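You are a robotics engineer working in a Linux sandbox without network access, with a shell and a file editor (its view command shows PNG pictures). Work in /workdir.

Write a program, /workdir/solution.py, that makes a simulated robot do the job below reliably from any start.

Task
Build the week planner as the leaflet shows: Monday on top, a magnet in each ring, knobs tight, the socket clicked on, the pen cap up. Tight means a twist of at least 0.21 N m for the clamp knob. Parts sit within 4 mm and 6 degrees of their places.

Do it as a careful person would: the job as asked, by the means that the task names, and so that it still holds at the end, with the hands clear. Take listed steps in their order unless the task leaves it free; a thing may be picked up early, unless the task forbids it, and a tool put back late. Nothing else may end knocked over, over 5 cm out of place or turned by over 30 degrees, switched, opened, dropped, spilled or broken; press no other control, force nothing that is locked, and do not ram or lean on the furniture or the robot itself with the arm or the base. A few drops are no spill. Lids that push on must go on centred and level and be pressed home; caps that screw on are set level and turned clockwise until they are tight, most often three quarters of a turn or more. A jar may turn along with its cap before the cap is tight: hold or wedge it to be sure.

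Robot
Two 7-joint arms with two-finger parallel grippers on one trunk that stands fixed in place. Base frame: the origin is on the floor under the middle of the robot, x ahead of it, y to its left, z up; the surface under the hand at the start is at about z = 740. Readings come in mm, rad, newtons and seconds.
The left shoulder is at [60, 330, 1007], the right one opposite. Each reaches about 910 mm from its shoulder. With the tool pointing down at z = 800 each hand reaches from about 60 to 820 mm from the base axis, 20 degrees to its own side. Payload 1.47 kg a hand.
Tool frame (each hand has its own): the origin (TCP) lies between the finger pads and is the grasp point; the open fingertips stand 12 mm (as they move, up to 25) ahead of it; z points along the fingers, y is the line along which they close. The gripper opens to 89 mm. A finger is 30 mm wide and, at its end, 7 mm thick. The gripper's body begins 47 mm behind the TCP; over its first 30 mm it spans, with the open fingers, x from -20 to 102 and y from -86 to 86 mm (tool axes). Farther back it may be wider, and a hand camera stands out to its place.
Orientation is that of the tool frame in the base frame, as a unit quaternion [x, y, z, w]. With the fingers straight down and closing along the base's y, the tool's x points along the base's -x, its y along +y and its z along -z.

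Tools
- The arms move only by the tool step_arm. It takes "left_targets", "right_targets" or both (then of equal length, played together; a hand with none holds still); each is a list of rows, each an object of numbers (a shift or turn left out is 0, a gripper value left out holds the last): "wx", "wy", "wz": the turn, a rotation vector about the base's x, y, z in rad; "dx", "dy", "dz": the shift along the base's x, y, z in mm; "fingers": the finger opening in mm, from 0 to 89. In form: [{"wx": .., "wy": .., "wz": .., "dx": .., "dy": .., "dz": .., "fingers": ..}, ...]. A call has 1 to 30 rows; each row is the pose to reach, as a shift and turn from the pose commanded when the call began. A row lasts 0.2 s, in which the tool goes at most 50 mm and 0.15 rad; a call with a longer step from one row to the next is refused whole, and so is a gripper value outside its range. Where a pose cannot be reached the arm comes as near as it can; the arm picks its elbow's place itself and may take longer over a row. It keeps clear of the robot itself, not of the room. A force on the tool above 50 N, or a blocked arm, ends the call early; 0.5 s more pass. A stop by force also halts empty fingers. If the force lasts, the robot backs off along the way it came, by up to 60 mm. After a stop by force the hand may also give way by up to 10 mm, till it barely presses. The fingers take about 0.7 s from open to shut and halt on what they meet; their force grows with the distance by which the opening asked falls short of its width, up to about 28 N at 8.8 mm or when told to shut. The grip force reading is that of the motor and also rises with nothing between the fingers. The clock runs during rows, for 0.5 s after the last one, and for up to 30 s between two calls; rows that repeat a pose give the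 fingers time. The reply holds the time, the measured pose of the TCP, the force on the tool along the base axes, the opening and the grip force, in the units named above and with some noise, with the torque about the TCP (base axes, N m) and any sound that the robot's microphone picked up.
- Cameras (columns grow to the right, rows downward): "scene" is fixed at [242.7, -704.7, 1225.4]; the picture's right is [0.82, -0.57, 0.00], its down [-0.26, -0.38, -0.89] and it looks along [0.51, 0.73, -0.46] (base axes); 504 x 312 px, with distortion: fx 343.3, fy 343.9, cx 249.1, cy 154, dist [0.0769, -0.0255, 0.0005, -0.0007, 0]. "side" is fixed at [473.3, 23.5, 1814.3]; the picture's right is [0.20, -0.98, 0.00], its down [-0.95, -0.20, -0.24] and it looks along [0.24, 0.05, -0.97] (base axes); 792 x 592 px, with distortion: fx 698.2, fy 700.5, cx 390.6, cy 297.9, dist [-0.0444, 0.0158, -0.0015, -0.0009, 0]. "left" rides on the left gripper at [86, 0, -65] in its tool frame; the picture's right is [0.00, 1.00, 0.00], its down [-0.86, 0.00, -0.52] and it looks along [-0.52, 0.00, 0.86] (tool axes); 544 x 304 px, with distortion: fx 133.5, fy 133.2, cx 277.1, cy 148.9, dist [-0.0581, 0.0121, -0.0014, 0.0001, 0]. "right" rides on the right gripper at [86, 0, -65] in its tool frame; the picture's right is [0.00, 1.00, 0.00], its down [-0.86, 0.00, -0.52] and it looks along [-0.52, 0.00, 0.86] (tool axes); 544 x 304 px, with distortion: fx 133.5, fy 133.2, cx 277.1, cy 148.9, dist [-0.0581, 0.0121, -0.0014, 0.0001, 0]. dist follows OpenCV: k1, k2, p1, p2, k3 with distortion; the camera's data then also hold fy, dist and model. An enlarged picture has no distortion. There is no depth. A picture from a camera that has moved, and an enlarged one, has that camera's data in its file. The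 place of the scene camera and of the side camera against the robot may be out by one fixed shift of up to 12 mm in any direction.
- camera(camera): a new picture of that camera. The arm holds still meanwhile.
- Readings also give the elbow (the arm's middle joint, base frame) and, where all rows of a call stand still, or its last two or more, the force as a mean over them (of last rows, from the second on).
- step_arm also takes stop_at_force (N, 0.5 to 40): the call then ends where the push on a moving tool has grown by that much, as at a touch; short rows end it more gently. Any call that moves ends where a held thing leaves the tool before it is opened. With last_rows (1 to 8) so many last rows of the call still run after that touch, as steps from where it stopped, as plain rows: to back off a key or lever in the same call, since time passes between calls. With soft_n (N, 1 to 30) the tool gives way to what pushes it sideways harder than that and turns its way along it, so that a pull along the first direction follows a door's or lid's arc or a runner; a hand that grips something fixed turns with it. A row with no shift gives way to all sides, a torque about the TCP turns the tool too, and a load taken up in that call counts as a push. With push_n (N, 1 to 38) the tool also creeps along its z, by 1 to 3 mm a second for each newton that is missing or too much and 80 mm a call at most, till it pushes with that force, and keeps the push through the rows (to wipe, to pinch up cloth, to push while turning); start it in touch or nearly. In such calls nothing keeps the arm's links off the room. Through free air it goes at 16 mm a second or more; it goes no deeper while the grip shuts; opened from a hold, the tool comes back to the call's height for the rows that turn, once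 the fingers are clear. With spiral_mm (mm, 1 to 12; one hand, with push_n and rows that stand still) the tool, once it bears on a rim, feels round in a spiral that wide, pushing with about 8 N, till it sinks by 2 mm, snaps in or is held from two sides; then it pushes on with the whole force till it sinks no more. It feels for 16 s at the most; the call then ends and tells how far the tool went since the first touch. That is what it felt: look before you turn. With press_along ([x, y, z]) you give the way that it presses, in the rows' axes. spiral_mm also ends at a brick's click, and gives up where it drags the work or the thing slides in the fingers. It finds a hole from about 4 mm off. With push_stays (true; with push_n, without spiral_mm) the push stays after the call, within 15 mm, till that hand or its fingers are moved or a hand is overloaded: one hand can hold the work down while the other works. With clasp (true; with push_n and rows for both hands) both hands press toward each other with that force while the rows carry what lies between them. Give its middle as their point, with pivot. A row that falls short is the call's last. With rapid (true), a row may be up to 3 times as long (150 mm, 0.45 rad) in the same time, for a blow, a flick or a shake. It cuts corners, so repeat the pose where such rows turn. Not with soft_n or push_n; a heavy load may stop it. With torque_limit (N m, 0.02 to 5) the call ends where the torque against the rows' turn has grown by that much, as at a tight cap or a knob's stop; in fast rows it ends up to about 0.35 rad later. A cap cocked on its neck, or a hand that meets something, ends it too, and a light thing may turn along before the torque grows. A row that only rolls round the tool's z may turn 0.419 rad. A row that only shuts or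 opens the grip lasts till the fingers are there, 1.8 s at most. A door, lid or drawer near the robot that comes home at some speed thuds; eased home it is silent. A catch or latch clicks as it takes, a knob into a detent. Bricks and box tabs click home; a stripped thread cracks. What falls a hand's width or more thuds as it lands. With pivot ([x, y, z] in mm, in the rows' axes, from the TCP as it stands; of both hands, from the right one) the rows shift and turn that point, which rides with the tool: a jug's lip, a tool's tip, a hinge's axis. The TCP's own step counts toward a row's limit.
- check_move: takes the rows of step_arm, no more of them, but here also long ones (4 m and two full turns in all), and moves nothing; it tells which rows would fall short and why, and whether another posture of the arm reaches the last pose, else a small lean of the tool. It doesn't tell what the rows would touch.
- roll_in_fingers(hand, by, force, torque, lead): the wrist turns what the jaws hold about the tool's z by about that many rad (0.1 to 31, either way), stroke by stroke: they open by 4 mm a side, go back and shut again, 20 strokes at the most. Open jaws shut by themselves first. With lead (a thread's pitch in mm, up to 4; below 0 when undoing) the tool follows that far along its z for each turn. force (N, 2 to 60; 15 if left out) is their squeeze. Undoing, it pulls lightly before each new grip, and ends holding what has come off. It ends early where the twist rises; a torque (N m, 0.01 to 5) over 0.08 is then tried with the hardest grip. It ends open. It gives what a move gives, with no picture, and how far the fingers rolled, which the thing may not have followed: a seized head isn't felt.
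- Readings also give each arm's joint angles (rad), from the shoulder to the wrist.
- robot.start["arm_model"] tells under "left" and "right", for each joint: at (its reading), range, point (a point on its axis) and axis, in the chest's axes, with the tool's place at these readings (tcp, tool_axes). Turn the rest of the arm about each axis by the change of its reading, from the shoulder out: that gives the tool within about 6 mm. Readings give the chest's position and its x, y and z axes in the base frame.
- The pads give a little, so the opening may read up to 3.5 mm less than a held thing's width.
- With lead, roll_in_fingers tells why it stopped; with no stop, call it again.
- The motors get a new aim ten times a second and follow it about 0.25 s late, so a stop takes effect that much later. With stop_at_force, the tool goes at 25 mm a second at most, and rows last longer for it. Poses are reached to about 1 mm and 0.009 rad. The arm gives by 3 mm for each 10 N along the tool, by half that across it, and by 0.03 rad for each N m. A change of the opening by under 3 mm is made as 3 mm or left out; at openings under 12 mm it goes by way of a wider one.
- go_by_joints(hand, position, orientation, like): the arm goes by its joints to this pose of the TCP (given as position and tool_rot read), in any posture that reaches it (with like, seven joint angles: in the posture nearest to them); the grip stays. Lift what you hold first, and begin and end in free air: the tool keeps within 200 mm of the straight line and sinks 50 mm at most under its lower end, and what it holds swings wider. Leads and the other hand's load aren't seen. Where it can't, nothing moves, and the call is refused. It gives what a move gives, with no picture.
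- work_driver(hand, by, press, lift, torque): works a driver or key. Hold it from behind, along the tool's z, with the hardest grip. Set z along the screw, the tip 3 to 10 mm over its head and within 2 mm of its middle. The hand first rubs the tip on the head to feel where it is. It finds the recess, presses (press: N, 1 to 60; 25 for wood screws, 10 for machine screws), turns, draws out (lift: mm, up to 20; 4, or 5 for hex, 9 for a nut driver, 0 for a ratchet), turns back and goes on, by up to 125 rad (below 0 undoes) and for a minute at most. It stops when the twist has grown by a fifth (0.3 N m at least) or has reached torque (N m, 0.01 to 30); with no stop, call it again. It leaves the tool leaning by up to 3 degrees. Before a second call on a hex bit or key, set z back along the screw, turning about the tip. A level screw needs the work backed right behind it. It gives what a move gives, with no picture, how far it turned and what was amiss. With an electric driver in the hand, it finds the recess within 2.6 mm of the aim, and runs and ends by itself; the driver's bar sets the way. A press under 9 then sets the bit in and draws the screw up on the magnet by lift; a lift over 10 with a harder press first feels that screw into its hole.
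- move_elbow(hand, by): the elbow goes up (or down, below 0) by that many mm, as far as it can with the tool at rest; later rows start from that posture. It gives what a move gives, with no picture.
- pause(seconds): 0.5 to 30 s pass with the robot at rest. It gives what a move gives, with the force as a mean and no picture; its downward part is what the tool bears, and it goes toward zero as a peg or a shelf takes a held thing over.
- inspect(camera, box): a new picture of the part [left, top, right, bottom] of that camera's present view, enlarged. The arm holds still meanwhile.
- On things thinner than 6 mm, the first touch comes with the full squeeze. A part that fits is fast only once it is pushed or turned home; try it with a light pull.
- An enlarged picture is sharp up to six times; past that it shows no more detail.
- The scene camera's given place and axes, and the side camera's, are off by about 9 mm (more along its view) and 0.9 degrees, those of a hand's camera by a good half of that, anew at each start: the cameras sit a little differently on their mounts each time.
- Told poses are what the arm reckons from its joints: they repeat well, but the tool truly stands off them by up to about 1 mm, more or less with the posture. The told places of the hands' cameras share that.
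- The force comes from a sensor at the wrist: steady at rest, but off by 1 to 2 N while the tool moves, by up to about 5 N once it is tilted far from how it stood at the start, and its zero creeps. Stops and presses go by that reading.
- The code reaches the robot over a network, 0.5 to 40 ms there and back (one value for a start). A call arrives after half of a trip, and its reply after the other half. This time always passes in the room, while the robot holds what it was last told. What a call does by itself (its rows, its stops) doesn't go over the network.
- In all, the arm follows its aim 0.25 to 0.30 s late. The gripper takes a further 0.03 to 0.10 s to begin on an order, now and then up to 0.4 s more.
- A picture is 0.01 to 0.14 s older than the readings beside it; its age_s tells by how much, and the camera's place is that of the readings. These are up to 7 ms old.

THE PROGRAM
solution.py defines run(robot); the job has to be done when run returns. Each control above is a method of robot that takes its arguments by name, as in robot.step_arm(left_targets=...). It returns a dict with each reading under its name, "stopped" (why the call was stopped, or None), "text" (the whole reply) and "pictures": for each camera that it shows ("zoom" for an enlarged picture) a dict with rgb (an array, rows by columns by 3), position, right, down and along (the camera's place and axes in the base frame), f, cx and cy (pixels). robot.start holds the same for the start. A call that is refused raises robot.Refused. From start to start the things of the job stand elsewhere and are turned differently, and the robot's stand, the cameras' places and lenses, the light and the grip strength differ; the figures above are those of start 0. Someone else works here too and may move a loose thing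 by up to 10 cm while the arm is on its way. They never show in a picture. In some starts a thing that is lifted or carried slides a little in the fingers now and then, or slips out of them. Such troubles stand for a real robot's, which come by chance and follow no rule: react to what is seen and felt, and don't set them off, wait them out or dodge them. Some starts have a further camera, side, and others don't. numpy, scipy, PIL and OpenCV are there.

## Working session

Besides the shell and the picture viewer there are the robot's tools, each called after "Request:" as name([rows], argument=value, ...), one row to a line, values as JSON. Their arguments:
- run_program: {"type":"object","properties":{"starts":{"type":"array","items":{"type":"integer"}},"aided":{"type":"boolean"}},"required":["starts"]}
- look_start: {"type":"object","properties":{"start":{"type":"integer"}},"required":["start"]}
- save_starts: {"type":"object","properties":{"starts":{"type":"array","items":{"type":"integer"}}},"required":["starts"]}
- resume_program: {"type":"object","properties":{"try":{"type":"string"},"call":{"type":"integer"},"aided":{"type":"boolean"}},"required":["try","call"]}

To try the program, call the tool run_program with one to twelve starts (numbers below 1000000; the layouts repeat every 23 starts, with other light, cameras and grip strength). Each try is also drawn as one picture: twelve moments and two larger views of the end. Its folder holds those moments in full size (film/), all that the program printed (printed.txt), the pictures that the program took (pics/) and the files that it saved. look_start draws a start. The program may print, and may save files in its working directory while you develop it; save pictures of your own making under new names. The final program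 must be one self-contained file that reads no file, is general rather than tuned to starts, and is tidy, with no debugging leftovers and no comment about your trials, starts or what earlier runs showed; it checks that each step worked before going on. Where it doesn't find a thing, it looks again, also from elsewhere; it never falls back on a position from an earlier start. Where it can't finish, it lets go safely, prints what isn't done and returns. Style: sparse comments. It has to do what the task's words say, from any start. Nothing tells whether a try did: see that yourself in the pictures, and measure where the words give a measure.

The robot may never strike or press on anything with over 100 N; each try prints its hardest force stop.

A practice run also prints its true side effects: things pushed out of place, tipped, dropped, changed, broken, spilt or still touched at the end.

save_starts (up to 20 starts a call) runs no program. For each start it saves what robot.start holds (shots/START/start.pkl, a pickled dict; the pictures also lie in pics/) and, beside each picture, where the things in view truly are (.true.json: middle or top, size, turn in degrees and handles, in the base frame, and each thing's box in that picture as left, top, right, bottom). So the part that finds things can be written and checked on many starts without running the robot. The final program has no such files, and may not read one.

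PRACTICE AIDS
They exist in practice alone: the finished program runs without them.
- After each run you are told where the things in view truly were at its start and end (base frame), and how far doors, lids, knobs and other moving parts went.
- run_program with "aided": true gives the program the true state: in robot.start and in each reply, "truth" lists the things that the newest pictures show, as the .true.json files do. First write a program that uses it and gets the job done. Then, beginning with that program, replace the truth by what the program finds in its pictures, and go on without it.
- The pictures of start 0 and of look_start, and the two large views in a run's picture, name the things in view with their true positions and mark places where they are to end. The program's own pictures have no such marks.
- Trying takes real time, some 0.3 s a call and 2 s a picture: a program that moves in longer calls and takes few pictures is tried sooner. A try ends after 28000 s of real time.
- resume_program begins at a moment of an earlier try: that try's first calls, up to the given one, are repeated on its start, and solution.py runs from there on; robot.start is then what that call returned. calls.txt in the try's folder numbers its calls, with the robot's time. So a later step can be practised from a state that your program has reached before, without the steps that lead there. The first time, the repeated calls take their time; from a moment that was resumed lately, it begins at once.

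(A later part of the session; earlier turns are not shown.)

```bash
cd /workdir && cat src/h_handling.py
```

```text
# ---------------------------------------------------------------- looking, taking and setting down

STATIONS = (('left', 600, 340), ('right', 610, -300), ('right', 600, 30))
SPARE_STATIONS = (('left', 520, 560), ('right', 520, -540), ('left', 520, 150), ('right', 690, -380), ('right', 520, -140))
WORK_AREA = (-600, 715)
RETRIES = 8
ABOVE_RIM = 25.0
SEARCH = ((0, 0), (0, 1.8), (0, -1.8), (1.8, 0), (-1.8, 0), (0, 3.5), (0, -3.5), (3.5, 0), (-3.5, 0))
RELAY_POINTS = ((540, 0), (540, -200), (540, 200), (620, -480), (620, 520), (480, -330), (480, 330))


def grown(part, T, margin):
    low, high = part.shape.low - margin, part.shape.high + margin
    return placed(T, list(itertools.product(*zip(low, high))))


class Handler:
    """Keeps track of the parts and moves them about."""

    def __init__(self, room):
        self.room, self.edge, self.reserved = room, None, Boxes.join([])
        self.surveys, self.handled = 0, None

    def start(self):
        for arm in self.room.arms:
            for x, y in ((600, 330), (640, 470), (680, 200)):
                arm.travel(frame((x, y * arm.side, TABLE + 250), tool_axes(0, 30)))
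                if arm.calibrate() > 0.6:
                    break
            else:
                raise Trouble(f'the {arm.hand} camera does not show its fingers clearly')
            view = arm.picture()
            ground = np.array([(x, y, TABLE) for x in range(520, 860, 8) for y in range(-560, 560, 8)])
            arm.white = np.median(view.values(view.image, ground[view.sees(ground)]), 0) / TABLE_COLOUR
        self.survey()

    def overview(self, stations):
        views = []
        for hand, x, y in stations:
            arm, y = getattr(self.room, hand), y + (0, 0, 50, -50)[self.surveys % 4]
            try:
                self.make_way(arm.other, np.array([x, y, TABLE + 280]))
                arm.travel(frame((x, y, TABLE + 280), tool_axes(0, 30)), opening=89)
            except Trouble:
                continue
            tall = self.room.boxes([part for part in self.room.parts if part.carrier is None])
            for near, far in ((x - 110, x + 220), (x + 190, x + 520)):
                view = arm.picture([(near, y - 290, TABLE), (far, y + 290, TABLE)])
                views.append(view.block(Boxes.join([view.blockers, tall])))
        return views

    def survey(self):
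        """Finds the loose parts that are not where they were, from further stations if need be."""
        views = self.overview(STATIONS)
        if self.edge is None:
            chart = Map(views)
            self.edge = chart.table_edge()
            self.room.fixtures.update(leaflet=chart.leaflet(), rack=chart.rack(self.edge))
        former = {part: part.pose for part in self.room.parts if part.carrier is None}
        lost = [part for part in former if part is self.handled or part.pose is None or self.gone(part, views)]
        for part in lost:
            part.put(None)
        if not self.identify(lost, former, views):
            self.identify(lost, former, views + self.overview(SPARE_STATIONS))
        for part in lost:
            part.put(former[part] if part.pose is None else part.pose)
        self.surveys += 1

    def gone(self, part, views):
        sighting = self.sight(part.kind, part.pose, views)
        return sighting.fit.count > 10 and (sighting.quality < 0.25 or not part.is_at(sighting.pose, 6))

    def identify(self, parts, former, views):
        """Looks for those of the parts whose places are unknown; tells whether all were found."""
        chart = Map(views)
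        ground = np.stack(np.broadcast_arrays(chart.XS[:, None], chart.YS, TABLE + 1), -1)
        behind = self.room.fixtures['leaflet'].distances(ground.reshape(-1, 3)).min(0, initial=99) < 5
        allowed = ~behind.reshape(ground.shape[:2]) & (ground[..., 0] > self.edge) & (np.abs(ground[..., 1]) < 700)
        for kind in dict.fromkeys(part.kind for part in parts if part.pose is None):
            alike = [part for part in self.room.parts if part.kind is kind]
            guesses = [guess for up in kind.ups for guess in chart.guesses(kind, up, allowed, len(alike) + 2)]
            sightings = [(merit, self.sight(kind, self.supported(kind, T), views)) for merit, T in guesses]
            for merit, sighting in sorted(sightings, key=lambda s: -s[0] / 2 - s[1].quality):
                part, least = next((part for part in alike if part.pose is None), None), 0.35 if self.surveys else 0.53
                if part and merit / 2 + sighting.quality > least and self.vacant(kind, sighting.pose):
                    likely = frame(R=about(Z, -90)) if former[part] is None else former[part]
                    pose = min((sighting.pose @ flip for flip in kind.lookalikes), key=lambda T: gap(T, likely)[1])
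                    sigma = (4, 4, 0.3, 0, 0, 2)
                    part.put(Sighting(kind, pose, sighting.views, sigma).best_lookalike(sigma).pose)
                    if self.surveys and (part is self.handled or not part.is_at(likely, 6)):
                        self.examine(part)
        return all(part.pose is not None for part in parts)

    def vacant(self, kind, T):
        """Tells whether a part could be at T; once things have fallen, it may lie on others, or across its like."""
        boxes, long = kind.shape.boxes.at(T), T[:3, :3] @ kind.long
        for other in self.room.parts:
            if other.pose is not None and other.boxes.clearance(boxes) < -5:
                across = kind.slender and other.kind.slender and abs(long @ other.pose[:3, :3] @ other.kind.long) < 0.97
                if not self.surveys or other.kind.colour == kind.colour and not across:
                    return False
        return self.room.fixtures['leaflet'].clearance(boxes) > -8

    def examine(self, part):
        """Measures a part that may have fallen anyhow in three close views, and forgets it if they do not show it."""
        kind, guess, views = part.kind, part.pose, []
        arm = self.room.left if part.centre[1] > self.room.parts[0].centre[1] else self.room.right
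        self.make_way(arm.other, part.centre)
        for line in unit(np.array([(1, 1, -1.3), (1, 0, -3), (1, -1, -1.3)])):
            with contextlib.suppress(Trouble):
                self.watch(arm, placed(guess, kind.inner), 2 * line, [part], dips=(45, 70))
                views.append(self.view_of(arm, part, 80 if kind.slender else 35, shade=0.9 if kind.colour == 'light' else 0.4))
        if views:
            sighting = fallen_sighting(kind, guess, views, self.edge + 3, self.room.random)
            part.put(None)
            part.put(sighting.pose if sighting.quality > 0.3 and self.vacant(kind, sighting.pose) else None)

    def supported(self, kind, T):
        """A pose on the table, raised if the part lies in the rack or in its cradle."""
        foot = np.r_[placed(T, kind.shape.middle)[:2], TABLE]
        in_rack = self.room.fixtures['rack'].distances(foot[None]).min(initial=9) < 1
        return shifted(T, max(in_rack * RACK_FLOOR, kind.cradle) * Z)

    @staticmethod
    def sight(kind, T, views, sigma=(5, 5, 0.5, 0, 0, 4)):
        corners = placed(T, kind.shape.corners[::3])

        def sharpness(view):
            return view.sees(corners).mean() ** 3 * view.f / np.sum((view.eye - corners.mean(0)) ** 2)

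        return Sighting(kind, T, sorted(views, key=sharpness)[-2:], sigma)

    def make_way(self, arm, point, distance=330):
        """Sends an idle arm off to its own side if it is near the point."""
        if not arm.load and (arm.body().distances(point[None]).min() < distance - 120 or arm.pose[1, 3] * arm.side < 200):
            self.park(arm)

    def park(self, arm):
        places = ((430, 520, 270, 20), (480, 480, 320, 45), (520, 440, 300, 70))
        if not any(arm.reach(frame((x, y * arm.side, TABLE + z), tool_axes(0, pitch))) for x, y, z, pitch in places):
            raise Trouble(f'the {arm.hand} arm cannot get out of the way')

    def view_of(self, arm, part, margin=12, shade=0.4):
        view, fixtures = arm.picture(grown(part, part.pose, margin)), self.room.fixtures
        view.shade = shade
        return view.block(Boxes.join([view.blockers, self.room.boxes([part]), fixtures['rack'], fixtures['leaflet']]))

    def look_at(self, arm, part):
        """Measures a part where it lies or is held; fails if it is no longer there."""
        view, kind, held = self.view_of(arm, part, 18), part.kind, isinstance(part.carrier, Arm)
        sigma = (1.5, 1.5, 1.5, 0.5, 0.5, 0.5) if held else (4, 4, 1, 0.2, 0.2, 3)
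        sighting = Sighting(kind, part.pose, [view], sigma).or_slid(sigma)
        if held and sighting.quality < 0.45:
            return
        if sighting.quality < 0.3:
            raise Trouble(f'the {part.name} is not where it was')
        doubtful = sighting.marks and sighting.mismatch > 0.3
        best = sighting.best_lookalike(np.array(sigma) / 2, 0.15) if doubtful else sighting
        sunk = 0 if held else (part.centre - placed(best.pose, part.shape.middle))[2]
        part.put(shifted(best.pose, sunk * Z), part.carrier)
        if best is not sighting:
            raise Trouble(f'the {part.name} lies another way round')

    def look_in_hand(self, arm, part):
        """Follows how the part slides in the fingers by comparing looks; fails if it has slipped out."""
        part.check_held()
        tool, views, kind = arm.pose, [self.view_of(arm, part)], part.kind
        grasp = tool[:3, :3], tool[:3, 3]
        if part.looks is None:
            sighting = Sighting(kind, part.pose, views, (1.5, 0.3, 0.7, 0.2, 0.4, 0.3), *grasp)
            across = tool[:3, 0] @ (placed(sighting.pose, part.shape.middle) - part.centre)
            part.put(shifted(part.pose, across * tool[:3, 0] * (not kind.slender)), arm)
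            part.looks = inverse(tool) @ sighting.pose
            return
        former, wide = tool @ part.looks, (3, 0.2, 3, 0.2, 3, 0.2)
        same = Sighting(kind, former, views, (0.5, 0.2, 0.5, 0.2, 0.3, 0.2), *grasp)
        moved = Sighting(kind, former, views, wide, *grasp).or_slid(wide)
        if moved.fit.score > max(same.fit.score + 0.15, 0.3) and moved.quality > same.quality:
            part.regrip(moved.pose @ inverse(former) @ part.pose)
            part.looks = inverse(tool) @ moved.pose

    def watch(self, arm, points, line, skip, avoid=(), dips=(12, 27, 45)):
        """Takes a free hand to where its camera sees the points, as nearly along the line as may be."""
        centre, distance = (points.min(0) + points.max(0)) / 2, 150 + 0.35 * np.linalg.norm(np.ptp(points, axis=0))
        screens = Boxes.join([arm.other.body(), self.room.boxes(skip)])
        obstacles, hand, stands = Boxes.join([arm.obstacles(), *avoid]), gripper_boxes(89), []
        for yaw, dip, lean, far in itertools.product(range(-100, 101, 20), dips, (15, 35), (1, 1.3)):
            sight, R = about(Z, yaw) @ about(Y, dip) @ X, tool_axes(yaw, 121 - dip - lean)
            T = frame(centre - far * distance * sight - R @ arm.mount[:3, 3], R)
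            cost = far / 3 + yaw * arm.side / 900 + max(TABLE + 120 - T[2, 3], 0) / 150
            stands.append((cost - abs(sight @ line) - 1.5 * arm.sees_from(T, points, screens), T))
        fit = (T for _, T in sorted(stands, key=lambda stand: stand[0])
               if hand.at(T).clearance(obstacles) > 25 and arm.postures([T], obstacles, 10)[1].min(initial=99) < 5)
        if not any(arm.reach(T, opening=89, avoid=avoid) for T in itertools.islice(fit, 6)):
            raise Trouble(f'the {arm.hand} hand has nowhere to watch from')

    def view_on_site(self, arm, part, points, least=0.48):
        """A view of the part whose camera pose is trued up by what it shows of the planner so far."""
        base, built = self.room.parts[0], Shape(2.5)
        for other in self.room.parts:
            if other is base or other.rides(base) and other is not part:
                built.include(other.shape, inverse(base.pose) @ other.pose)
        view = arm.picture(points)
        hands, view.shade = view.blockers, 0.4
        loose = self.room.boxes([other for other in self.room.parts if other is base or other.rides(base) and other is not part])
        fit = Fit([(built.done(), view.block(Boxes.join([hands, loose])))], base.pose, (2, 2, 2, 0.3, 0.3, 0.4), pivot=points.mean(0))
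        if fit.score < least:
            raise Trouble('the base is not where it was')
        view.pose = base.pose @ inverse(fit.pose) @ view.pose
        return view.block(Boxes.join([hands, self.room.boxes([part])]))

    def line_up(self, part, seat):
        """Measures how a held part stands to the rim of its seat; the fingers hide so much of a short one that it takes both cameras."""
        arm, kind, ends = part.carrier, part.kind, grown(part, seat, 20)
        tool, points = arm.pose, np.vstack([grown(part, part.pose, 15), ends, ends - 20 * Z])
        views = [self.view_on_site(arm.other, part, points)]
        if not kind.slender:
            with contextlib.suppress(Trouble):
                views.append(self.view_on_site(arm, part, points))
        sigma, grasp = (3, 0.5, 3, 0.3, 2, 0.3), (tool[:3, :3], tool[:3, 3])
        best = Sighting(kind, part.pose, views, sigma, *grasp).or_slid(sigma)
        for angle in (8, -8, 16, -16, 24, -24):
            if best.quality < 0.4:
                other = Sighting(kind, turned(part.pose, about(tool[:3, 1], angle), tool[:3, 3]), views, sigma, *grasp)
                best = other if other.quality > max(best.quality + 0.1, 0.4) else best
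        if best.marks and best.mismatch > 0.3:
            best = best.best_lookalike(np.array(sigma) / 4, 0.15)
        change = gap(best.pose, part.pose)
        if best.quality > 0.3:
            part.regrip(best.pose)
            part.looks = None
        return change[0] < 8 and change[1] < 5 if best.quality > 0.3 else not kind.slender

    def confirm(self, arm, part):
        """Checks that a part sits where it was put."""
        sigma = (2, 2, 2, 1, 1, 1)
        sighting = Sighting(part.kind, part.pose, [self.view_on_site(arm, part, grown(part, part.pose, 30))], sigma)
        if sighting.quality < 0.25 or np.linalg.norm(placed(sighting.pose, part.shape.middle) - part.centre) > 4:
            part.put(part.pose)
            raise Trouble(f'the {part.name} is not in its place')

    def take(self, part, leg):
        berth, giver, self.handled = leg.take, part.carrier, part
        arm, hold = berth.arm, berth.hold
        if not isinstance(giver, Arm):
            part.put(berth.pose, giver)
            self.make_way(arm.other, part.centre)
        tool = part.pose @ berth.grasp
        arm.travel(backed(tool), [tool, shifted(tool, berth.spot.lift)], leg.like, berth.opening)
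        self.look_at(arm, part)
        tool = part.pose @ berth.grasp
        if arm.line(backed(tool, 35)) or arm.line(tool, 5, stop_at_force=8):
            arm.line(backed(tool))
            raise Trouble(f'something is in the way of the {part.name}')
        arm.grip(max(hold.width - 12, 0))
        if not hold.fits(arm.width) or arm.width > hold.width + 2.5:
            arm.grip(berth.opening)
            arm.line(backed(tool))
            raise Trouble(f'the {part.name} is not between the fingers')
        part.put(arm.pose @ inverse(hold.tool), arm)
        part.hold, part.looks = hold, None
        self.look_in_hand(arm, part)
        if isinstance(giver, Arm):
            giver.grip(min(giver.width + 16, 89))
            giver.line(backed(giver.aim))
            self.park(giver)
        else:
            arm.shift(berth.spot.lift, 15)
        self.look_in_hand(arm, part)

    def carry(self, part, berth):
        """Brings the held part to where its straight way into the spot begins."""
        arm = berth.arm
        tool = berth.pose @ inverse(part.offset)
        self.make_way(arm.other, tool[:3, 3])
        arm.travel(shifted(tool, berth.spot.lift), [tool, berth.spot.way_out(tool)])
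        self.look_in_hand(arm, part)

    def bring(self, part, goal):
        """Carries the part to just before the goal, changing the hold on the way if need be."""
        if part.pose is None:
            raise Trouble(f'the {part.name} is not to be seen')
        if isinstance(part.carrier, Arm):
            berth = Planner(self.room, part).berth(part.carrier, part.hold, goal)
            if berth:
                self.carry(part, berth)
                return berth
            self.put_away(part.carrier, part)
        for _ in range(4):
            planner, start = Planner(self.room, part), self.here(part)
            legs = planner.direct(start, goal)
            if not legs and part.kind.slender:
                legs = planner.handover(start, goal)
            if legs:
                for leg in legs:
                    self.take(part, leg)
                    self.carry(part, leg.leave)
                return legs[-1].leave
            if not planner.berths(start, 1):
                self.clear_round(part)
                continue
            yaws = (0, 90, 180, 270)[:1 if part.kind.round and part.pose[2, 2] > 0.9 else 4]
            legs = planner.relay(start, self.free_spots(part, RELAY_POINTS, part.kind.ups, yaws), goal)
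            if not legs and part.pose[2, 2] < -0.9:
                on_side = self.free_spots(part, RELAY_POINTS, part.kind.ups[1:], yaws)
                legs = next(filter(None, (planner.direct(start, stop) for stop in on_side)), [])
            if not legs:
                break
            self.take(part, legs[0])
            self.carry(part, legs[0].leave)
            self.set_down(part, legs[0].leave)
        raise Trouble(f'there is no way to bring the {part.name} to its place')

    def attempt(self, step, *arguments):
        """Runs a step; after a mishap it frees the hands, looks round again and repeats it."""
        for mishaps in itertools.count():
            try:
                if mishaps:
                    self.recover()
                return step(*arguments)
            except Trouble:
                if mishaps == RETRIES:
                    raise

    def recover(self):
        for arm in self.room.arms:
            self.free_hand(arm)
        self.survey()

    def free_hand(self, arm):
        """Puts down what the hand holds and draws it back from whatever is near."""
        for part in [part for part in self.room.parts if part.carrier is arm]:
            self.put_away(arm, part)
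        if arm.hand_boxes().at(arm.pose).clearance(arm.obstacles()) < 8:
            arm.line(backed(arm.aim), 10, stop_at_force=10)

    def stand_clear(self):
        for step, arm in itertools.product((self.free_hand, self.park), self.room.arms):
            with contextlib.suppress(Trouble):
                step(arm)

    def put_away(self, arm, part):
        """Sets a held part down wherever its hold allows."""
        if not part.hold.fits(arm.width):
            return part.put(None)
        planner, kind = Planner(self.room, part), part.kind
        near = [np.clip(part.centre[:2], (0, -450), (620, 450)), *RELAY_POINTS]
        for rise in (0, 5, 12, 24):
            for spot in self.free_spots(part, near, kind.ups, (0, 90, 45, 135)):
                for poses in (spot.poses, [T @ flip for T in spot.poses for flip in kind.lookalikes]):
                    berth = planner.berth(arm, part.hold, Spot([shifted(T, rise * Z) for T in poses]))
                    if berth:
                        self.carry(part, berth)
                        return self.set_down(part, berth)
        raise Trouble(f'there is no room to put the {part.name} down')

    def insert(self, part, goal, depth, suits=lambda hold: True, press=5.0, slack=3.0):
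        """Brings a part over a seat of this depth and lowers it in; where it catches on the rim, it tries round about."""
        spot, offsets = Spot([goal @ spin for spin in part.kind.spins], (depth + ABOVE_RIM) * Z, suits), list(SEARCH)
        for _ in range(3):
            berth = self.bring(part, spot)
            arm, goal, rim = berth.arm, berth.pose, shifted(berth.pose, depth * Z)
            lowered = arm.body().at(frame(-spot.lift))
            points = np.vstack([placed(T, part.kind.inner[:30]) for T in (part.pose, rim, goal)])
            line = arm.pose[:3, 1] * (1 if part.kind.slender else 0.2)
            self.watch(arm.other, points, line, [part], [lowered, lowered.at(frame(-HOVER * arm.pose[:3, 2]))])
            aside = unit(np.cross(Z, arm.pose[:3, 1]))
            while offsets and self.line_up(part, rim):
                across, along = offsets.pop(0)
                if self.lower(part, shifted(goal, across * aside + along * np.cross(aside, Z)), depth, press) < slack:
                    return berth
                arm.shift((goal[2, 3] - part.pose[2, 3]) * Z + spot.lift, 8)
                part.check_held()
            if not offsets:
                break
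        raise Trouble(f'the {part.name} does not go in')

    @staticmethod
    def lower(part, goal, depth, press):
        """Moves a held part to its seat in small steps, giving way sideways, till it bears; tells what is left to go."""
        arm, tool, up = part.carrier, goal @ inverse(part.offset), goal[:3, 2]
        arm.line(shifted(tool, (depth + ABOVE_RIM) * up), 10)
        rest, height, nudges = arm.weigh(), depth + 3, 0
        arm.line(shifted(tool, (depth + 4) * up), 5, stop_at_force=5)
        while height > -6:
            stopped = arm.line(shifted(tool, height * up), 4, stop_at_force=press + 3)
            force, torque = arm.wrench - rest
            push, reached = force @ up, (part.pose - goal)[:3, 3] @ up
            side = force - push * up
            if reached > 4.5 and (stopped or push > 3.5 or abs(torque @ tool[:3, 1]) > 0.25 and push > 1.2):
                if np.linalg.norm(side) < 0.5 or nudges == 4:
                    break
                tool, height, nudges = shifted(tool, 0.8 * unit(side)), reached - 0.3, nudges + 1
            elif stopped or push > press:
                break
            else:
                tool = shifted(tool, 0.2 * (side - np.clip(side, -0.6, 0.6)))
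                height -= 1 if height > depth - 6 or height < 4.5 else min(height - 4, 10)
        return (part.pose - goal)[:3, 3] @ up

    def clear_round(self, part):
        """Drags a flat part into the open, or moves aside the neighbour that keeps the fingers off a part."""
        if np.ptp(placed(part.pose, part.shape.corners)[:, 2]) < 10 and self.drag(part):
            return
        loose = [other for other in self.room.parts[1:] if other.carrier is None and other.pose is not None]
        for other in sorted(loose, key=lambda p: p.boxes.clearance(part.boxes, 99))[:4]:
            if other is not part and Planner(self.room, part, [other]).berths(self.here(part), 1):
                return self.move_aside(other, part.boxes)
        raise Trouble(f'the {part.name} is out of reach')

    def drag_ways(self, part):
        """Ways into the open for a flat part, first along its length and then nearer: the corner and the end."""
        fixtures, along = self.room.fixtures, part.pose[:3, :3] @ part.kind.long
        others = Boxes.join([fixtures['rack'], fixtures['leaflet'], self.room.boxes([part])])
        least, planner = min(part.boxes.clearance(others), 6) - 1.5, Planner(self.room, part)
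        ways = itertools.product(range(-300, 301, 20), range(-40, 200, 20))
        for slide, pull in sorted(ways, key=lambda way: np.abs(way).sum()):
            corner, end = slide * along, slide * along - pull * X
            offsets = [*np.linspace(0 * X, corner, 12), *np.linspace(corner, end, 6)]
            if (self.on_table(part, shifted(part.pose, end)) and part.boxes.at(frame(end)).clearance(others) > 15
                    and all(part.boxes.at(frame(offset)).clearance(others) > least for offset in offsets)
                    and planner.berths(Spot([shifted(part.pose, end + 20 * X)]), 1)):
                yield corner, end, offsets

    def drag(self, part):
        """Slides a flat part into the open with two fingertips pressed on its top; tells whether there was a way."""
        start, along, opening = part.pose, part.pose[:3, :3] @ part.kind.long, 70
        top = np.r_[part.centre[:2], placed(start, part.shape.corners)[:, 2].max()]
        ahead = heading(np.cross(along, Z)) % 180
        for corner, end, offsets in itertools.islice(self.drag_ways(part), 12):
            for pitch, yaw, arm in itertools.product((15, 30), (ahead, ahead - 180), self.room.arms):
                R = tool_axes(yaw, pitch)
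                tool, obstacles = frame(top - R @ (-16, 0, fingertip(opening)), R), arm.obstacles([part])
                poses = [shifted(tool, offset) for offset in (50 * Z, 0 * Z, corner, end, end + 50 * Z)]
                room = min(gripper_boxes(opening).at(shifted(tool, offset)).clearance(obstacles) for offset in offsets)
                if room > 2 and len(arm.postures(poses, obstacles, 10)[1]):
                    self.make_way(arm.other, top)
                    arm.travel(poses[0], poses[1:], opening=opening)
                    self.look_at(arm, part)
                    tool = part.pose @ inverse(start) @ tool
                    arm.line(shifted(tool, 8 * Z))
                    arm.line(shifted(tool, -5 * Z), 1, stop_at_force=7)
                    if not arm.shift(corner, 10):
                        arm.shift(end - corner, 10)
                    arm.shift(50 * Z)
                    part.put(shifted(part.pose, end))
                    self.look_at(arm, part)
                    return True
        return False

    def move_aside(self, part, away_from=None):
        planner, start = Planner(self.room, part), self.here(part)
        up = max(part.kind.ups, key=lambda v: abs(v @ part.pose[2, :3]))
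        up = up * np.sign(up @ part.pose[2, :3])
        yaw = heading(part.pose[:3, :3] @ part.kind.resting(up)[0, :3])
        near = [np.clip(part.centre[:2], (0, -450), (620, 450)), *RELAY_POINTS]
        for spot in self.free_spots(part, near, [up], [yaw], away_from):
            for leg in planner.direct(start, spot):
                self.take(part, leg)
                self.carry(part, leg.leave)
                return self.set_down(part, leg.leave)
        raise Trouble(f'the {part.name} cannot be moved aside')

    def let_go(self, part, berth, carrier=None):
        arm = berth.arm
        part.put(berth.pose, carrier)
        arm.grip(berth.opening)
        arm.line(berth.spot.way_out(arm.aim), 20)

    def set_down(self, part, berth):
        arm = berth.arm
        tool = berth.pose @ inverse(part.offset)
        if not arm.line(shifted(tool, 5 * Z), 5, stop_at_force=8):
            arm.line(shifted(tool, -1.5 * Z), 1, stop_at_force=6)
        self.let_go(part, berth)
        self.look_at(arm, part)

    def free_spots(self, part, near, ups, yaws, away_from=None):
        """Clear places on the table, nearest first to each of the given points in turn."""
        taken = Boxes.join([self.room.boxes([part]), self.reserved, self.room.fixtures['leaflet'],
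                            self.room.fixtures['rack'], away_from or self.reserved])
        grid = np.array([(x, y) for x in np.arange(self.edge + 40, 800, 20) for y in range(-560, 580, 20)])
        for (up, yaw), point in itertools.product(itertools.product(ups, yaws), near):
            for x, y in grid[np.argsort(np.linalg.norm(grid - point, axis=1))[:250]]:
                T = part.kind.resting(up, x, y, yaw)
                if self.on_table(part, T) and part.shape.boxes.at(T).clearance(taken) > 27:
                    yield Spot([T @ spin for spin in part.kind.spins])
                    break

    def on_table(self, part, T):
        x, y, _ = placed(T, part.shape.corners).T
        return x.min() > self.edge + 22 and y.min() > WORK_AREA[0] and y.max() < WORK_AREA[1]

    def here(self, part):
        """The spot where a part lies, with a lift that takes it out of any seat."""
        others = self.room.boxes([other for other in self.room.parts if other is part or other.rides(part)])
        lift = next((z for z in range(45, 200, 15) if part.boxes.at(frame(z * Z)).clearance(others) > 1), 45)
        return Spot([part.pose @ spin for spin in part.kind.spins], (lift + 10 * (lift > 45)) * Z, loose=True)
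```

```bash
cd /workdir && cat src/e_motion.py && cat probes/p21.py
```

```text
def effort(q, other):
    return 0.7 * np.linalg.norm((q - other) * JOINT_WEIGHTS, axis=-1)


def joint_line(q, other, step=0.035):
    return np.linspace(q, other, 2 + int(np.sum(np.abs(other - q) * JOINT_WEIGHTS) / step))


class Part:
    """A thing with a shape, lying loose or riding on a hand or on another part."""

    def __init__(self, name, kind):
        self.name, self.kind, self.shape = name, kind, kind.shape
        self.carrier = self.offset = self.hold = self.looks = None

    @property
    def pose(self):
        if self.carrier is None:
            return self.offset
        return None if self.carrier.pose is None else self.carrier.pose @ self.offset

    @property
    def centre(self):
        return placed(self.pose, self.shape.middle)

    @property
    def boxes(self):
        return self.shape.boxes.at(self.pose)

    def put(self, T, carrier=None):
        self.carrier, self.offset = carrier, T if carrier is None else inverse(carrier.pose) @ T

    def regrip(self, T):
        """Notes that the part sits otherwise in the fingers."""
        self.put(T, self.carrier)
        self.hold = Hold(inverse(self.offset), self.hold.width, 0)

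    def check_held(self):
        if not self.hold.fits(self.carrier.width):
            self.put(None)
            raise Trouble(f'the {self.name} has slipped out')

    def is_at(self, T, slack):
        if self.pose is None:
            return False
        points = self.shape.corners * (Z if self.kind.round else 1)
        return min(np.abs(placed(self.pose, points) - placed(T @ spin, points)).max() for spin in self.kind.spins) < slack

    def rides(self, carrier):
        return self.carrier is carrier or isinstance(self.carrier, Part) and self.carrier.rides(carrier)


class Room:
    """The robot's latest readings and everything known to stand around it."""

    def __init__(self, robot):
        self.robot, self.readings = robot, dict(robot.start)
        self.parts, self.snaps, self.random = [], 0, np.random.default_rng(0)
        self.fixtures = {'table': Boxes.spanning([(470, 1500), (-900, 900), (TABLE - 60, TABLE)]),
                         'trunk': Boxes.spanning([(-120, 130), (-210, 210), (300, 1150)]),
                         'leaflet': Boxes.spanning([(820, 1200), (-400, 400), (TABLE, TABLE + 320)]),
                         'rack': Boxes.spanning([(490, 950), (-600, 600), (TABLE, TABLE + 50)])}
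        self.arms = self.left, self.right = Arm(self, 'left'), Arm(self, 'right')

    def call(self, control, **arguments):
        try:
            reply = getattr(self.robot, control)(**arguments)
        except self.robot.Refused as refusal:
            raise Trouble(f'{control} was refused: {refusal}')
        self.readings.update(reply)
        self.snaps += any(line.startswith('heard') and 'snap' in line for line in reply['text'].splitlines())
        return reply

    def boxes(self, skip=()):
        return Boxes.join(part.boxes for part in self.parts if part.pose is not None and part not in skip)


class Arm:
    def __init__(self, room, hand):
        start = room.robot.start
        self.room, self.hand, self.side = room, hand, 1 if hand == 'left' else -1
        self.chain = Chain(start['arm_model'][hand], frame(start['chest position'], np.transpose(start['chest axes'])))
        self.lens = lens = start['pictures'][hand]
        axes = Rotation.from_matrix(np.c_[lens['right'], lens['down'], lens['along']]).as_matrix()
        self.mount = inverse(self.pose) @ frame(lens['position'], axes)
        self.white, self.aim = np.ones(3), self.pose

    def reading(self, name):
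        return np.array(self.room.readings[f'{self.hand}_{name}'], float)

    @property
    def pose(self):
        return frame(self.reading('position'), Rotation.from_quat(self.reading('tool_rot')).as_matrix())

    @property
    def joints(self):
        return self.reading('joint angles')

    @property
    def width(self):
        return float(np.clip(self.reading('grip_width'), 0, 89))

    @property
    def wrench(self):
        return np.array([self.reading('wrist_force'), self.reading('ft_torque')])

    @property
    def other(self):
        return self.room.right if self is self.room.left else self.room.left

    @property
    def load(self):
        return [part for part in self.room.parts if part.rides(self)]

    def hand_boxes(self, opening=None):
        """The gripper and what it holds, in the tool frame."""
        held = [part.shape.boxes.at(inverse(self.pose) @ part.pose) for part in self.load]
        return Boxes.join([gripper_boxes(self.width if opening is None else opening)] + held)

    def body(self):
        centres, radii = self.chain.spheres(self.chain.forward(self.joints)[3])
        links = Boxes(centres[0], np.tile(np.eye(3), (len(radii), 1, 1)), np.outer(radii, [0.9] * 3))
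        return Boxes.join([links, gripper_boxes(self.width).at(self.pose)])

    def obstacles(self, skip=()):
        return Boxes.join([*self.room.fixtures.values(), self.room.boxes(self.load + list(skip)), self.other.body()])

    def link_room(self, q, obstacles):
        centres, radii = self.chain.spheres(self.chain.forward(q)[3])
        return (obstacles.distances(centres.reshape(-1, 3)).min(0).reshape(len(centres), -1) - radii)[:, 1:].min(1)

    def postures(self, poses, obstacles, count=40):
        """Postures at the first pose from which the tool can run on through the others, and their costs."""
        q = self.chain.postures(poses[0])
        if not len(q):
            return q, np.zeros(0)
        order = np.argsort(self.chain.discomfort(q))[:1 + len(q) * 3 // 4]
        way = [T for A, B in zip(poses, poses[1:]) for T in between(A, B, 35)]
        trail, good = self.chain.follow(q[order[::1 + len(order) // count]], poses[:1] + way)
        flat, shape = trail.reshape(-1, 7), trail.shape[:2]
        good &= self.link_room(flat, obstacles).reshape(shape).min(1) > 8
        good &= self.chain.agility(flat).reshape(shape).min(1) > (0.045 if way else 0)
        return trail[good, 0], self.chain.discomfort(flat).reshape(shape).max(1)[good]

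    def path_check(self, goal):
        """A test of whether a close row of postures keeps the arm clear on its way to the goal."""
        obstacles, hand, ends = self.obstacles(), self.hand_boxes(), self.chain.forward([self.joints, goal])[0]
        slack = [min(hand.at(T).clearance(obstacles), MARGIN) - 4 for T in ends]
        ceiling = max(ends[:, 2, 3].max() + 80, TABLE + 380)
        edge = min(ends[:, 0, 3].min() - 30, 420 if self.load else 300)

        def clear(q):
            poses = self.chain.forward(q)[0]
            at = poses[:, :3, 3]
            if at[:, 2].max() > ceiling or at[:, 0].min() < edge or self.link_room(q, obstacles).min() < 5:
                return False
            need = np.min([s + 0.2 * np.linalg.norm(at - T[:3, 3], axis=1) for s, T in zip(slack, ends)], 0)
            return all(hand.at(poses[i]).clearance(obstacles) >= min(need[i], MARGIN)
                       for i in np.argsort(np.arange(len(q)) % 7))

        return clear

    def low_route(self, goal):
        """A path on which the joints turn evenly while the load keeps low and off the table's edge, in case it slips."""
        start, clear, random = self.joints, self.path_check(goal), self.room.random
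        A, B = np.c_[self.chain.forward([start, goal])[0][:, :3, 3], [0, 1]]
        tracks = []
        for stray in np.linspace(0, 1, 300):
            stops = A + (B - A) * np.sort(random.uniform(size=(2, 3)), 0)[:, [0, 0, 1, 2]]
            stops[:, :3] += stray * random.uniform((-130, -130, 0), (130, 130, 260), (2, 3))
            tracks.append(np.vstack([A, stops, B]))

        def exposure(track):
            harm = track[:, 2] - TABLE + 2 * np.maximum(570 - track[:, 0], 0) + 10 * np.maximum(515 - track[:, 0], 0)
            return (harm[1:] + harm[:-1]) @ np.linalg.norm(np.diff(track, axis=0), axis=1)

        paces = np.r_[[1 / 20] * 3, len(joint_line(start, goal))]
        for track in sorted(tracks, key=exposure):
            track = np.vstack([np.linspace(a, b, 2 + int(np.linalg.norm((b - a) * paces))) for a, b in zip(track, track[1:])])
            q = self.chain.nudged(start + track[:, 3:] * (goal - start), track[:, :3])
            if self.chain.margins(q[1:]).min() > 0 and np.abs(np.diff(q, axis=0)).max() < 0.15 and clear(q):
                return q
        return None

    def route(self, goal):
        """Postures to pass by straight lines in joint space, found by growing a tree of moves from either end."""
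        start, clear, random = self.joints, self.path_check(goal), self.room.random
        if clear(joint_line(start, goal)):
            return [start, goal]
        ends, trees = self.chain.forward([start, goal])[0], [[[start]], [[goal]]]
        for attempt in range(400):
            mine, theirs = trees[attempt % 2], trees[1 - attempt % 2]
            aim = start + (goal - start) * random.uniform(size=7) + random.normal(size=7) * (0.15 + attempt / 600)
            if attempt < 60:
                end, across = ends[attempt % 2], (ends[1 - attempt % 2] - ends[attempt % 2])[:3, 3]
                offset = random.normal(size=3) * 30 + Z * (40 + 12 * (attempt % 20))
                offset += attempt // 20 * random.uniform(0, 0.6) * across
                aim = self.chain.follow(mine[0], between(end, shifted(end, offset), 60))[0][0, -1]
            aim = np.clip(aim, *self.chain.limits.T)
            branch = min(mine, key=lambda path: effort(path[-1], aim))
            if not clear(joint_line(branch[-1], aim)):
                continue
            mine.append(branch + [aim])
            for other in sorted(theirs, key=lambda path: effort(path[-1], aim))[:3]:
                if clear(joint_line(aim, other[-1])):
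                    path, stops = (mine[-1] + other[::-1])[::-1 if attempt % 2 else 1], [0]
                    while stops[-1] < len(path) - 1:
                        stops.append(next(j for j in range(len(path) - 1, stops[-1], -1)
                                          if j == stops[-1] + 1 or clear(joint_line(path[stops[-1]], path[j]))))
                    return [path[i] for i in stops]
        return None

    def travel(self, T, *arguments, **options):
        if not self.reach(T, *arguments, **options):
            raise Trouble(f'the {self.hand} arm has no way to {T[:3, 3].round()}')

    def reach(self, T, then=(), like=None, opening=None, avoid=()):
        """Goes to T through free air, in a posture fit for the straight moves that follow; tells whether it could."""
        if self.hand_boxes().at(T).clearance(self.obstacles()) < 0:
            return False
        goals, costs = self.postures([T, *then], Boxes.join([self.obstacles(), *avoid]))
        goals = goals[np.argsort(costs + effort(goals, self.joints if like is None else like))]
        routes, move = ((self.low_route, self.route), self.glide) if self.load else ((self.route,), self.swing)
        for route, goal in itertools.product(routes, goals[::1 + len(goals) // 4]):
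            path = route(goal)
            if path is not None and move(path, T):
                self.rows([T], opening)
                return True
        return False

    def swing(self, path, T):
        """Runs through the postures in hops; tells whether the robot took them all."""
        hops = [q for a, b in zip(path, path[1:])
                for q in np.linspace(a, b, 2 + int(np.max(np.abs(b - a) * JOINT_WEIGHTS) / 0.8))[1:]]
        return all(map(self.hop, hops, [*self.chain.forward(hops)[0][:-1], T]))

    def glide(self, path, T):
        """Carries a load gently: the tool follows the path in rows, and hops only set the posture right."""
        way = np.vstack([joint_line(a, b, 0.01) for a, b in zip(path, path[1:])])
        poses = self.chain.forward(way)[0]
        paces = np.cumsum([0] + [max(np.divide(gap(A, B), (34, 6))) for A, B in zip(poses, poses[1:])])
        marks = np.searchsorted(paces, np.linspace(0, paces[-1], 2 + int(paces[-1]))[1:-1])
        way, poses = np.vstack([way[marks], path[-1]]), [*poses[marks], T]
        obstacles = self.obstacles()
        while poses:
            trail = self.chain.follow([self.joints], poses[:30])[0][0]
            near = np.max(np.abs(trail - way[:30]) * JOINT_WEIGHTS, 1) < 0.25
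            safe = (self.chain.agility(trail) > 0.07) & (self.chain.margins(trail) > 0) & (self.link_room(trail, obstacles) > 5)
            count = int(np.cumprod(near & safe).sum())
            if count and self.rows(poses[:count]):
                raise Trouble(f'the {self.hand} arm was stopped on its way')
            count = count or min(2, len(poses))
            if not self.hop(way[count - 1], poses[count - 1]):
                return False
            way, poses = way[count:], poses[count:]
        return True

    def hop(self, q, T):
        try:
            reply = self.room.call('go_by_joints', hand=self.hand, position=T[:3, 3].tolist(), like=q.tolist(),
                                   orientation=Rotation.from_matrix(T[:3, :3]).as_quat().tolist())
        except Trouble:
            return False
        self.aim = self.pose if reply['stopped'] else T
        if reply['stopped']:
            raise Trouble(f'the {self.hand} arm was stopped on its way')
        return True

    def rows(self, poses, opening=None, **options):
        rows = []
        for T in poses:
            values = np.r_[T[:3, 3] - self.aim[:3, 3], turn_vector(T[:3, :3] @ self.aim[:3, :3].T)].round(5)
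            rows.append(dict(zip(('dx', 'dy', 'dz', 'wx', 'wy', 'wz'), values.tolist())))
            if opening is not None:
                rows[-1]['fingers'] = float(opening)
        stopped = self.room.call('step_arm', **{f'{self.hand}_targets': rows}, **options)['stopped']
        self.aim = self.pose if stopped else poses[-1]
        return stopped

    def line(self, T, step=25.0, **options):
        """Moves straight to T; tells why it stopped short, if it did."""
        while True:
            poses = between(self.aim, T, step)
            stopped = self.rows(poses[:30], **options)
            if stopped or len(poses) <= 30:
                return stopped

    def shift(self, offset, step=25.0, **options):
        return self.line(shifted(self.aim, offset), step, **options)

    def weigh(self):
        """The force and torque on the wrist at rest."""
        self.rows([self.aim])
        return self.wrench

    def creep(self, way, force, steps):
        """Takes small steps along the way till they meet this force; tells whether they did."""
        rest = self.weigh()[0]
        for _ in range(steps):
            self.shift(0.8 * way)
            if (rest - self.wrench[0]) @ way > force:
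                return True
        return False

    def grip(self, opening):
        self.rows([self.aim] * 2, opening)

    def picture(self, points=None, least=91):
        """An enlarged picture of the region round the points; without points, of the whole view."""
        camera, lens = self.pose @ self.mount, self.lens
        size = np.array(lens['rgb'].shape[1::-1], float)
        low, high = np.zeros(2), size
        if points is not None:
            local = placed(inverse(camera), points)
            flat = local[:, :2] / np.maximum(local[:, 2:], 10)
            r2 = np.minimum(np.sum(flat ** 2, 1, keepdims=True), 5)
            pixels = flat * (1 + lens['dist'][0] * r2 + lens['dist'][1] * r2 ** 2) * lens['f'] + [lens['cx'], lens['cy']]
            low, high = np.clip(pixels.min(0), 0, size), np.clip(pixels.max(0), 0, size)
            span = size * np.clip(np.max((high - low + 8) / size), least / size[0], 1)
            low = np.clip((low + high - span) / 2, 0, size - span)
            high = low + span
        picture = self.room.call('inspect', camera=self.hand, box=np.r_[low, high].tolist())['pictures']['zoom']
        return View(picture, camera, self.white).block(Boxes.join([gripper_boxes(self.width).at(self.pose), self.other.body()]))

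    def calibrate(self):
        """Finds how the camera really sits from pictures of the hand's own fingers over bare table."""
        shots = []
        for opening in (22, 55, 89):
            self.grip(opening)
            corners = [(x, y, 10) for x in (-35, 22) for y in (-64, 64)]
            shots.append((finger_outline(self.width), self.picture(placed(self.pose, corners))))
        for sigma in ((4, 4, 7, 0.6, 0.6, 0.6), (1, 1, 1.5, 0.4, 0.4, 0.4)):
            for _, view in shots:
                view.pose, view.blockers = self.mount, Boxes.join([])
            fit = Fit(shots, np.eye(4), sigma, axes=self.mount[:3, :3], pivot=self.mount[:3, 3])
            self.mount = inverse(fit.pose) @ self.mount
        return fit.score

    def sees_from(self, T, points, screens):
        """The share of the points that the camera would see with the tool at T."""
        camera = T @ self.mount
        local = placed(inverse(camera), points)
        within = np.all(np.abs(local[:, :2]) < local[:, 2:] * [1.5, 1.0], 1)
        return np.mean(within & ~Boxes.join([screens, gripper_boxes(89).at(T).only(np.arange(13))]).hide(points, camera[:3, 3], 0))
def trials(job, level, plan):
    ring = job.strips[level].pose @ job.rings[level]; strip = job.strips[level]
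    magnet, out, along = job.nearest(job.magnets, ring[:3, 3]), ring[:3, 2], ring[:3, 0]
    arm = job.room.left; arm.aim = seated = arm.pose; magnet.put(ring, arm)
    pts = placed(strip.pose, [(x, -3, z) for x in (70, 110) for z in (-5, 40)])
    job.watch(arm.other, pts, 3 * unit(along * arm.side + 0.55 * out), [strip], [arm.body().at(frame(-35 * out))], dips=(12, 27))
    def F(): return (arm.wrench - rest)[0] @ out
    def st(): return '%.1f:%.1f' % ((arm.pose - T)[:3, 3] @ out, F())
    def look(): return arm.other.picture(pts).index
    def twist():
        a, w = arm.aim, arm.wrench; arm.line(turned(a, about(out, 3), ring[:3, 3])); d = w - arm.wrench; arm.line(a)
        return round(d[1] @ out, 2)
    for back, near, push, pitch, yaw, dz in plan:
        T = shifted(turned(seated, about(Y, pitch) @ about(Z, yaw), ring[:3, 3]), dz * Z); first = look()
        arm.line(shifted(seated, back * out), 10); look(); arm.line(shifted(T, near * out), 10)
        rest = arm.weigh(); look(); rec = [first, st()]
        for _ in range(22):
            arm.shift(-0.8 * out); rec.append(st()); f = F(); look()
            if f > push: break
        t = twist(); say('TRIAL', (back, near, push, pitch, yaw, dz), t, truly(magnet), '|', *rec)
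        if t > 0.06: arm.shift(8 * out, 30)
        if arm.width < 10: say('TRIAL lost'); break
```

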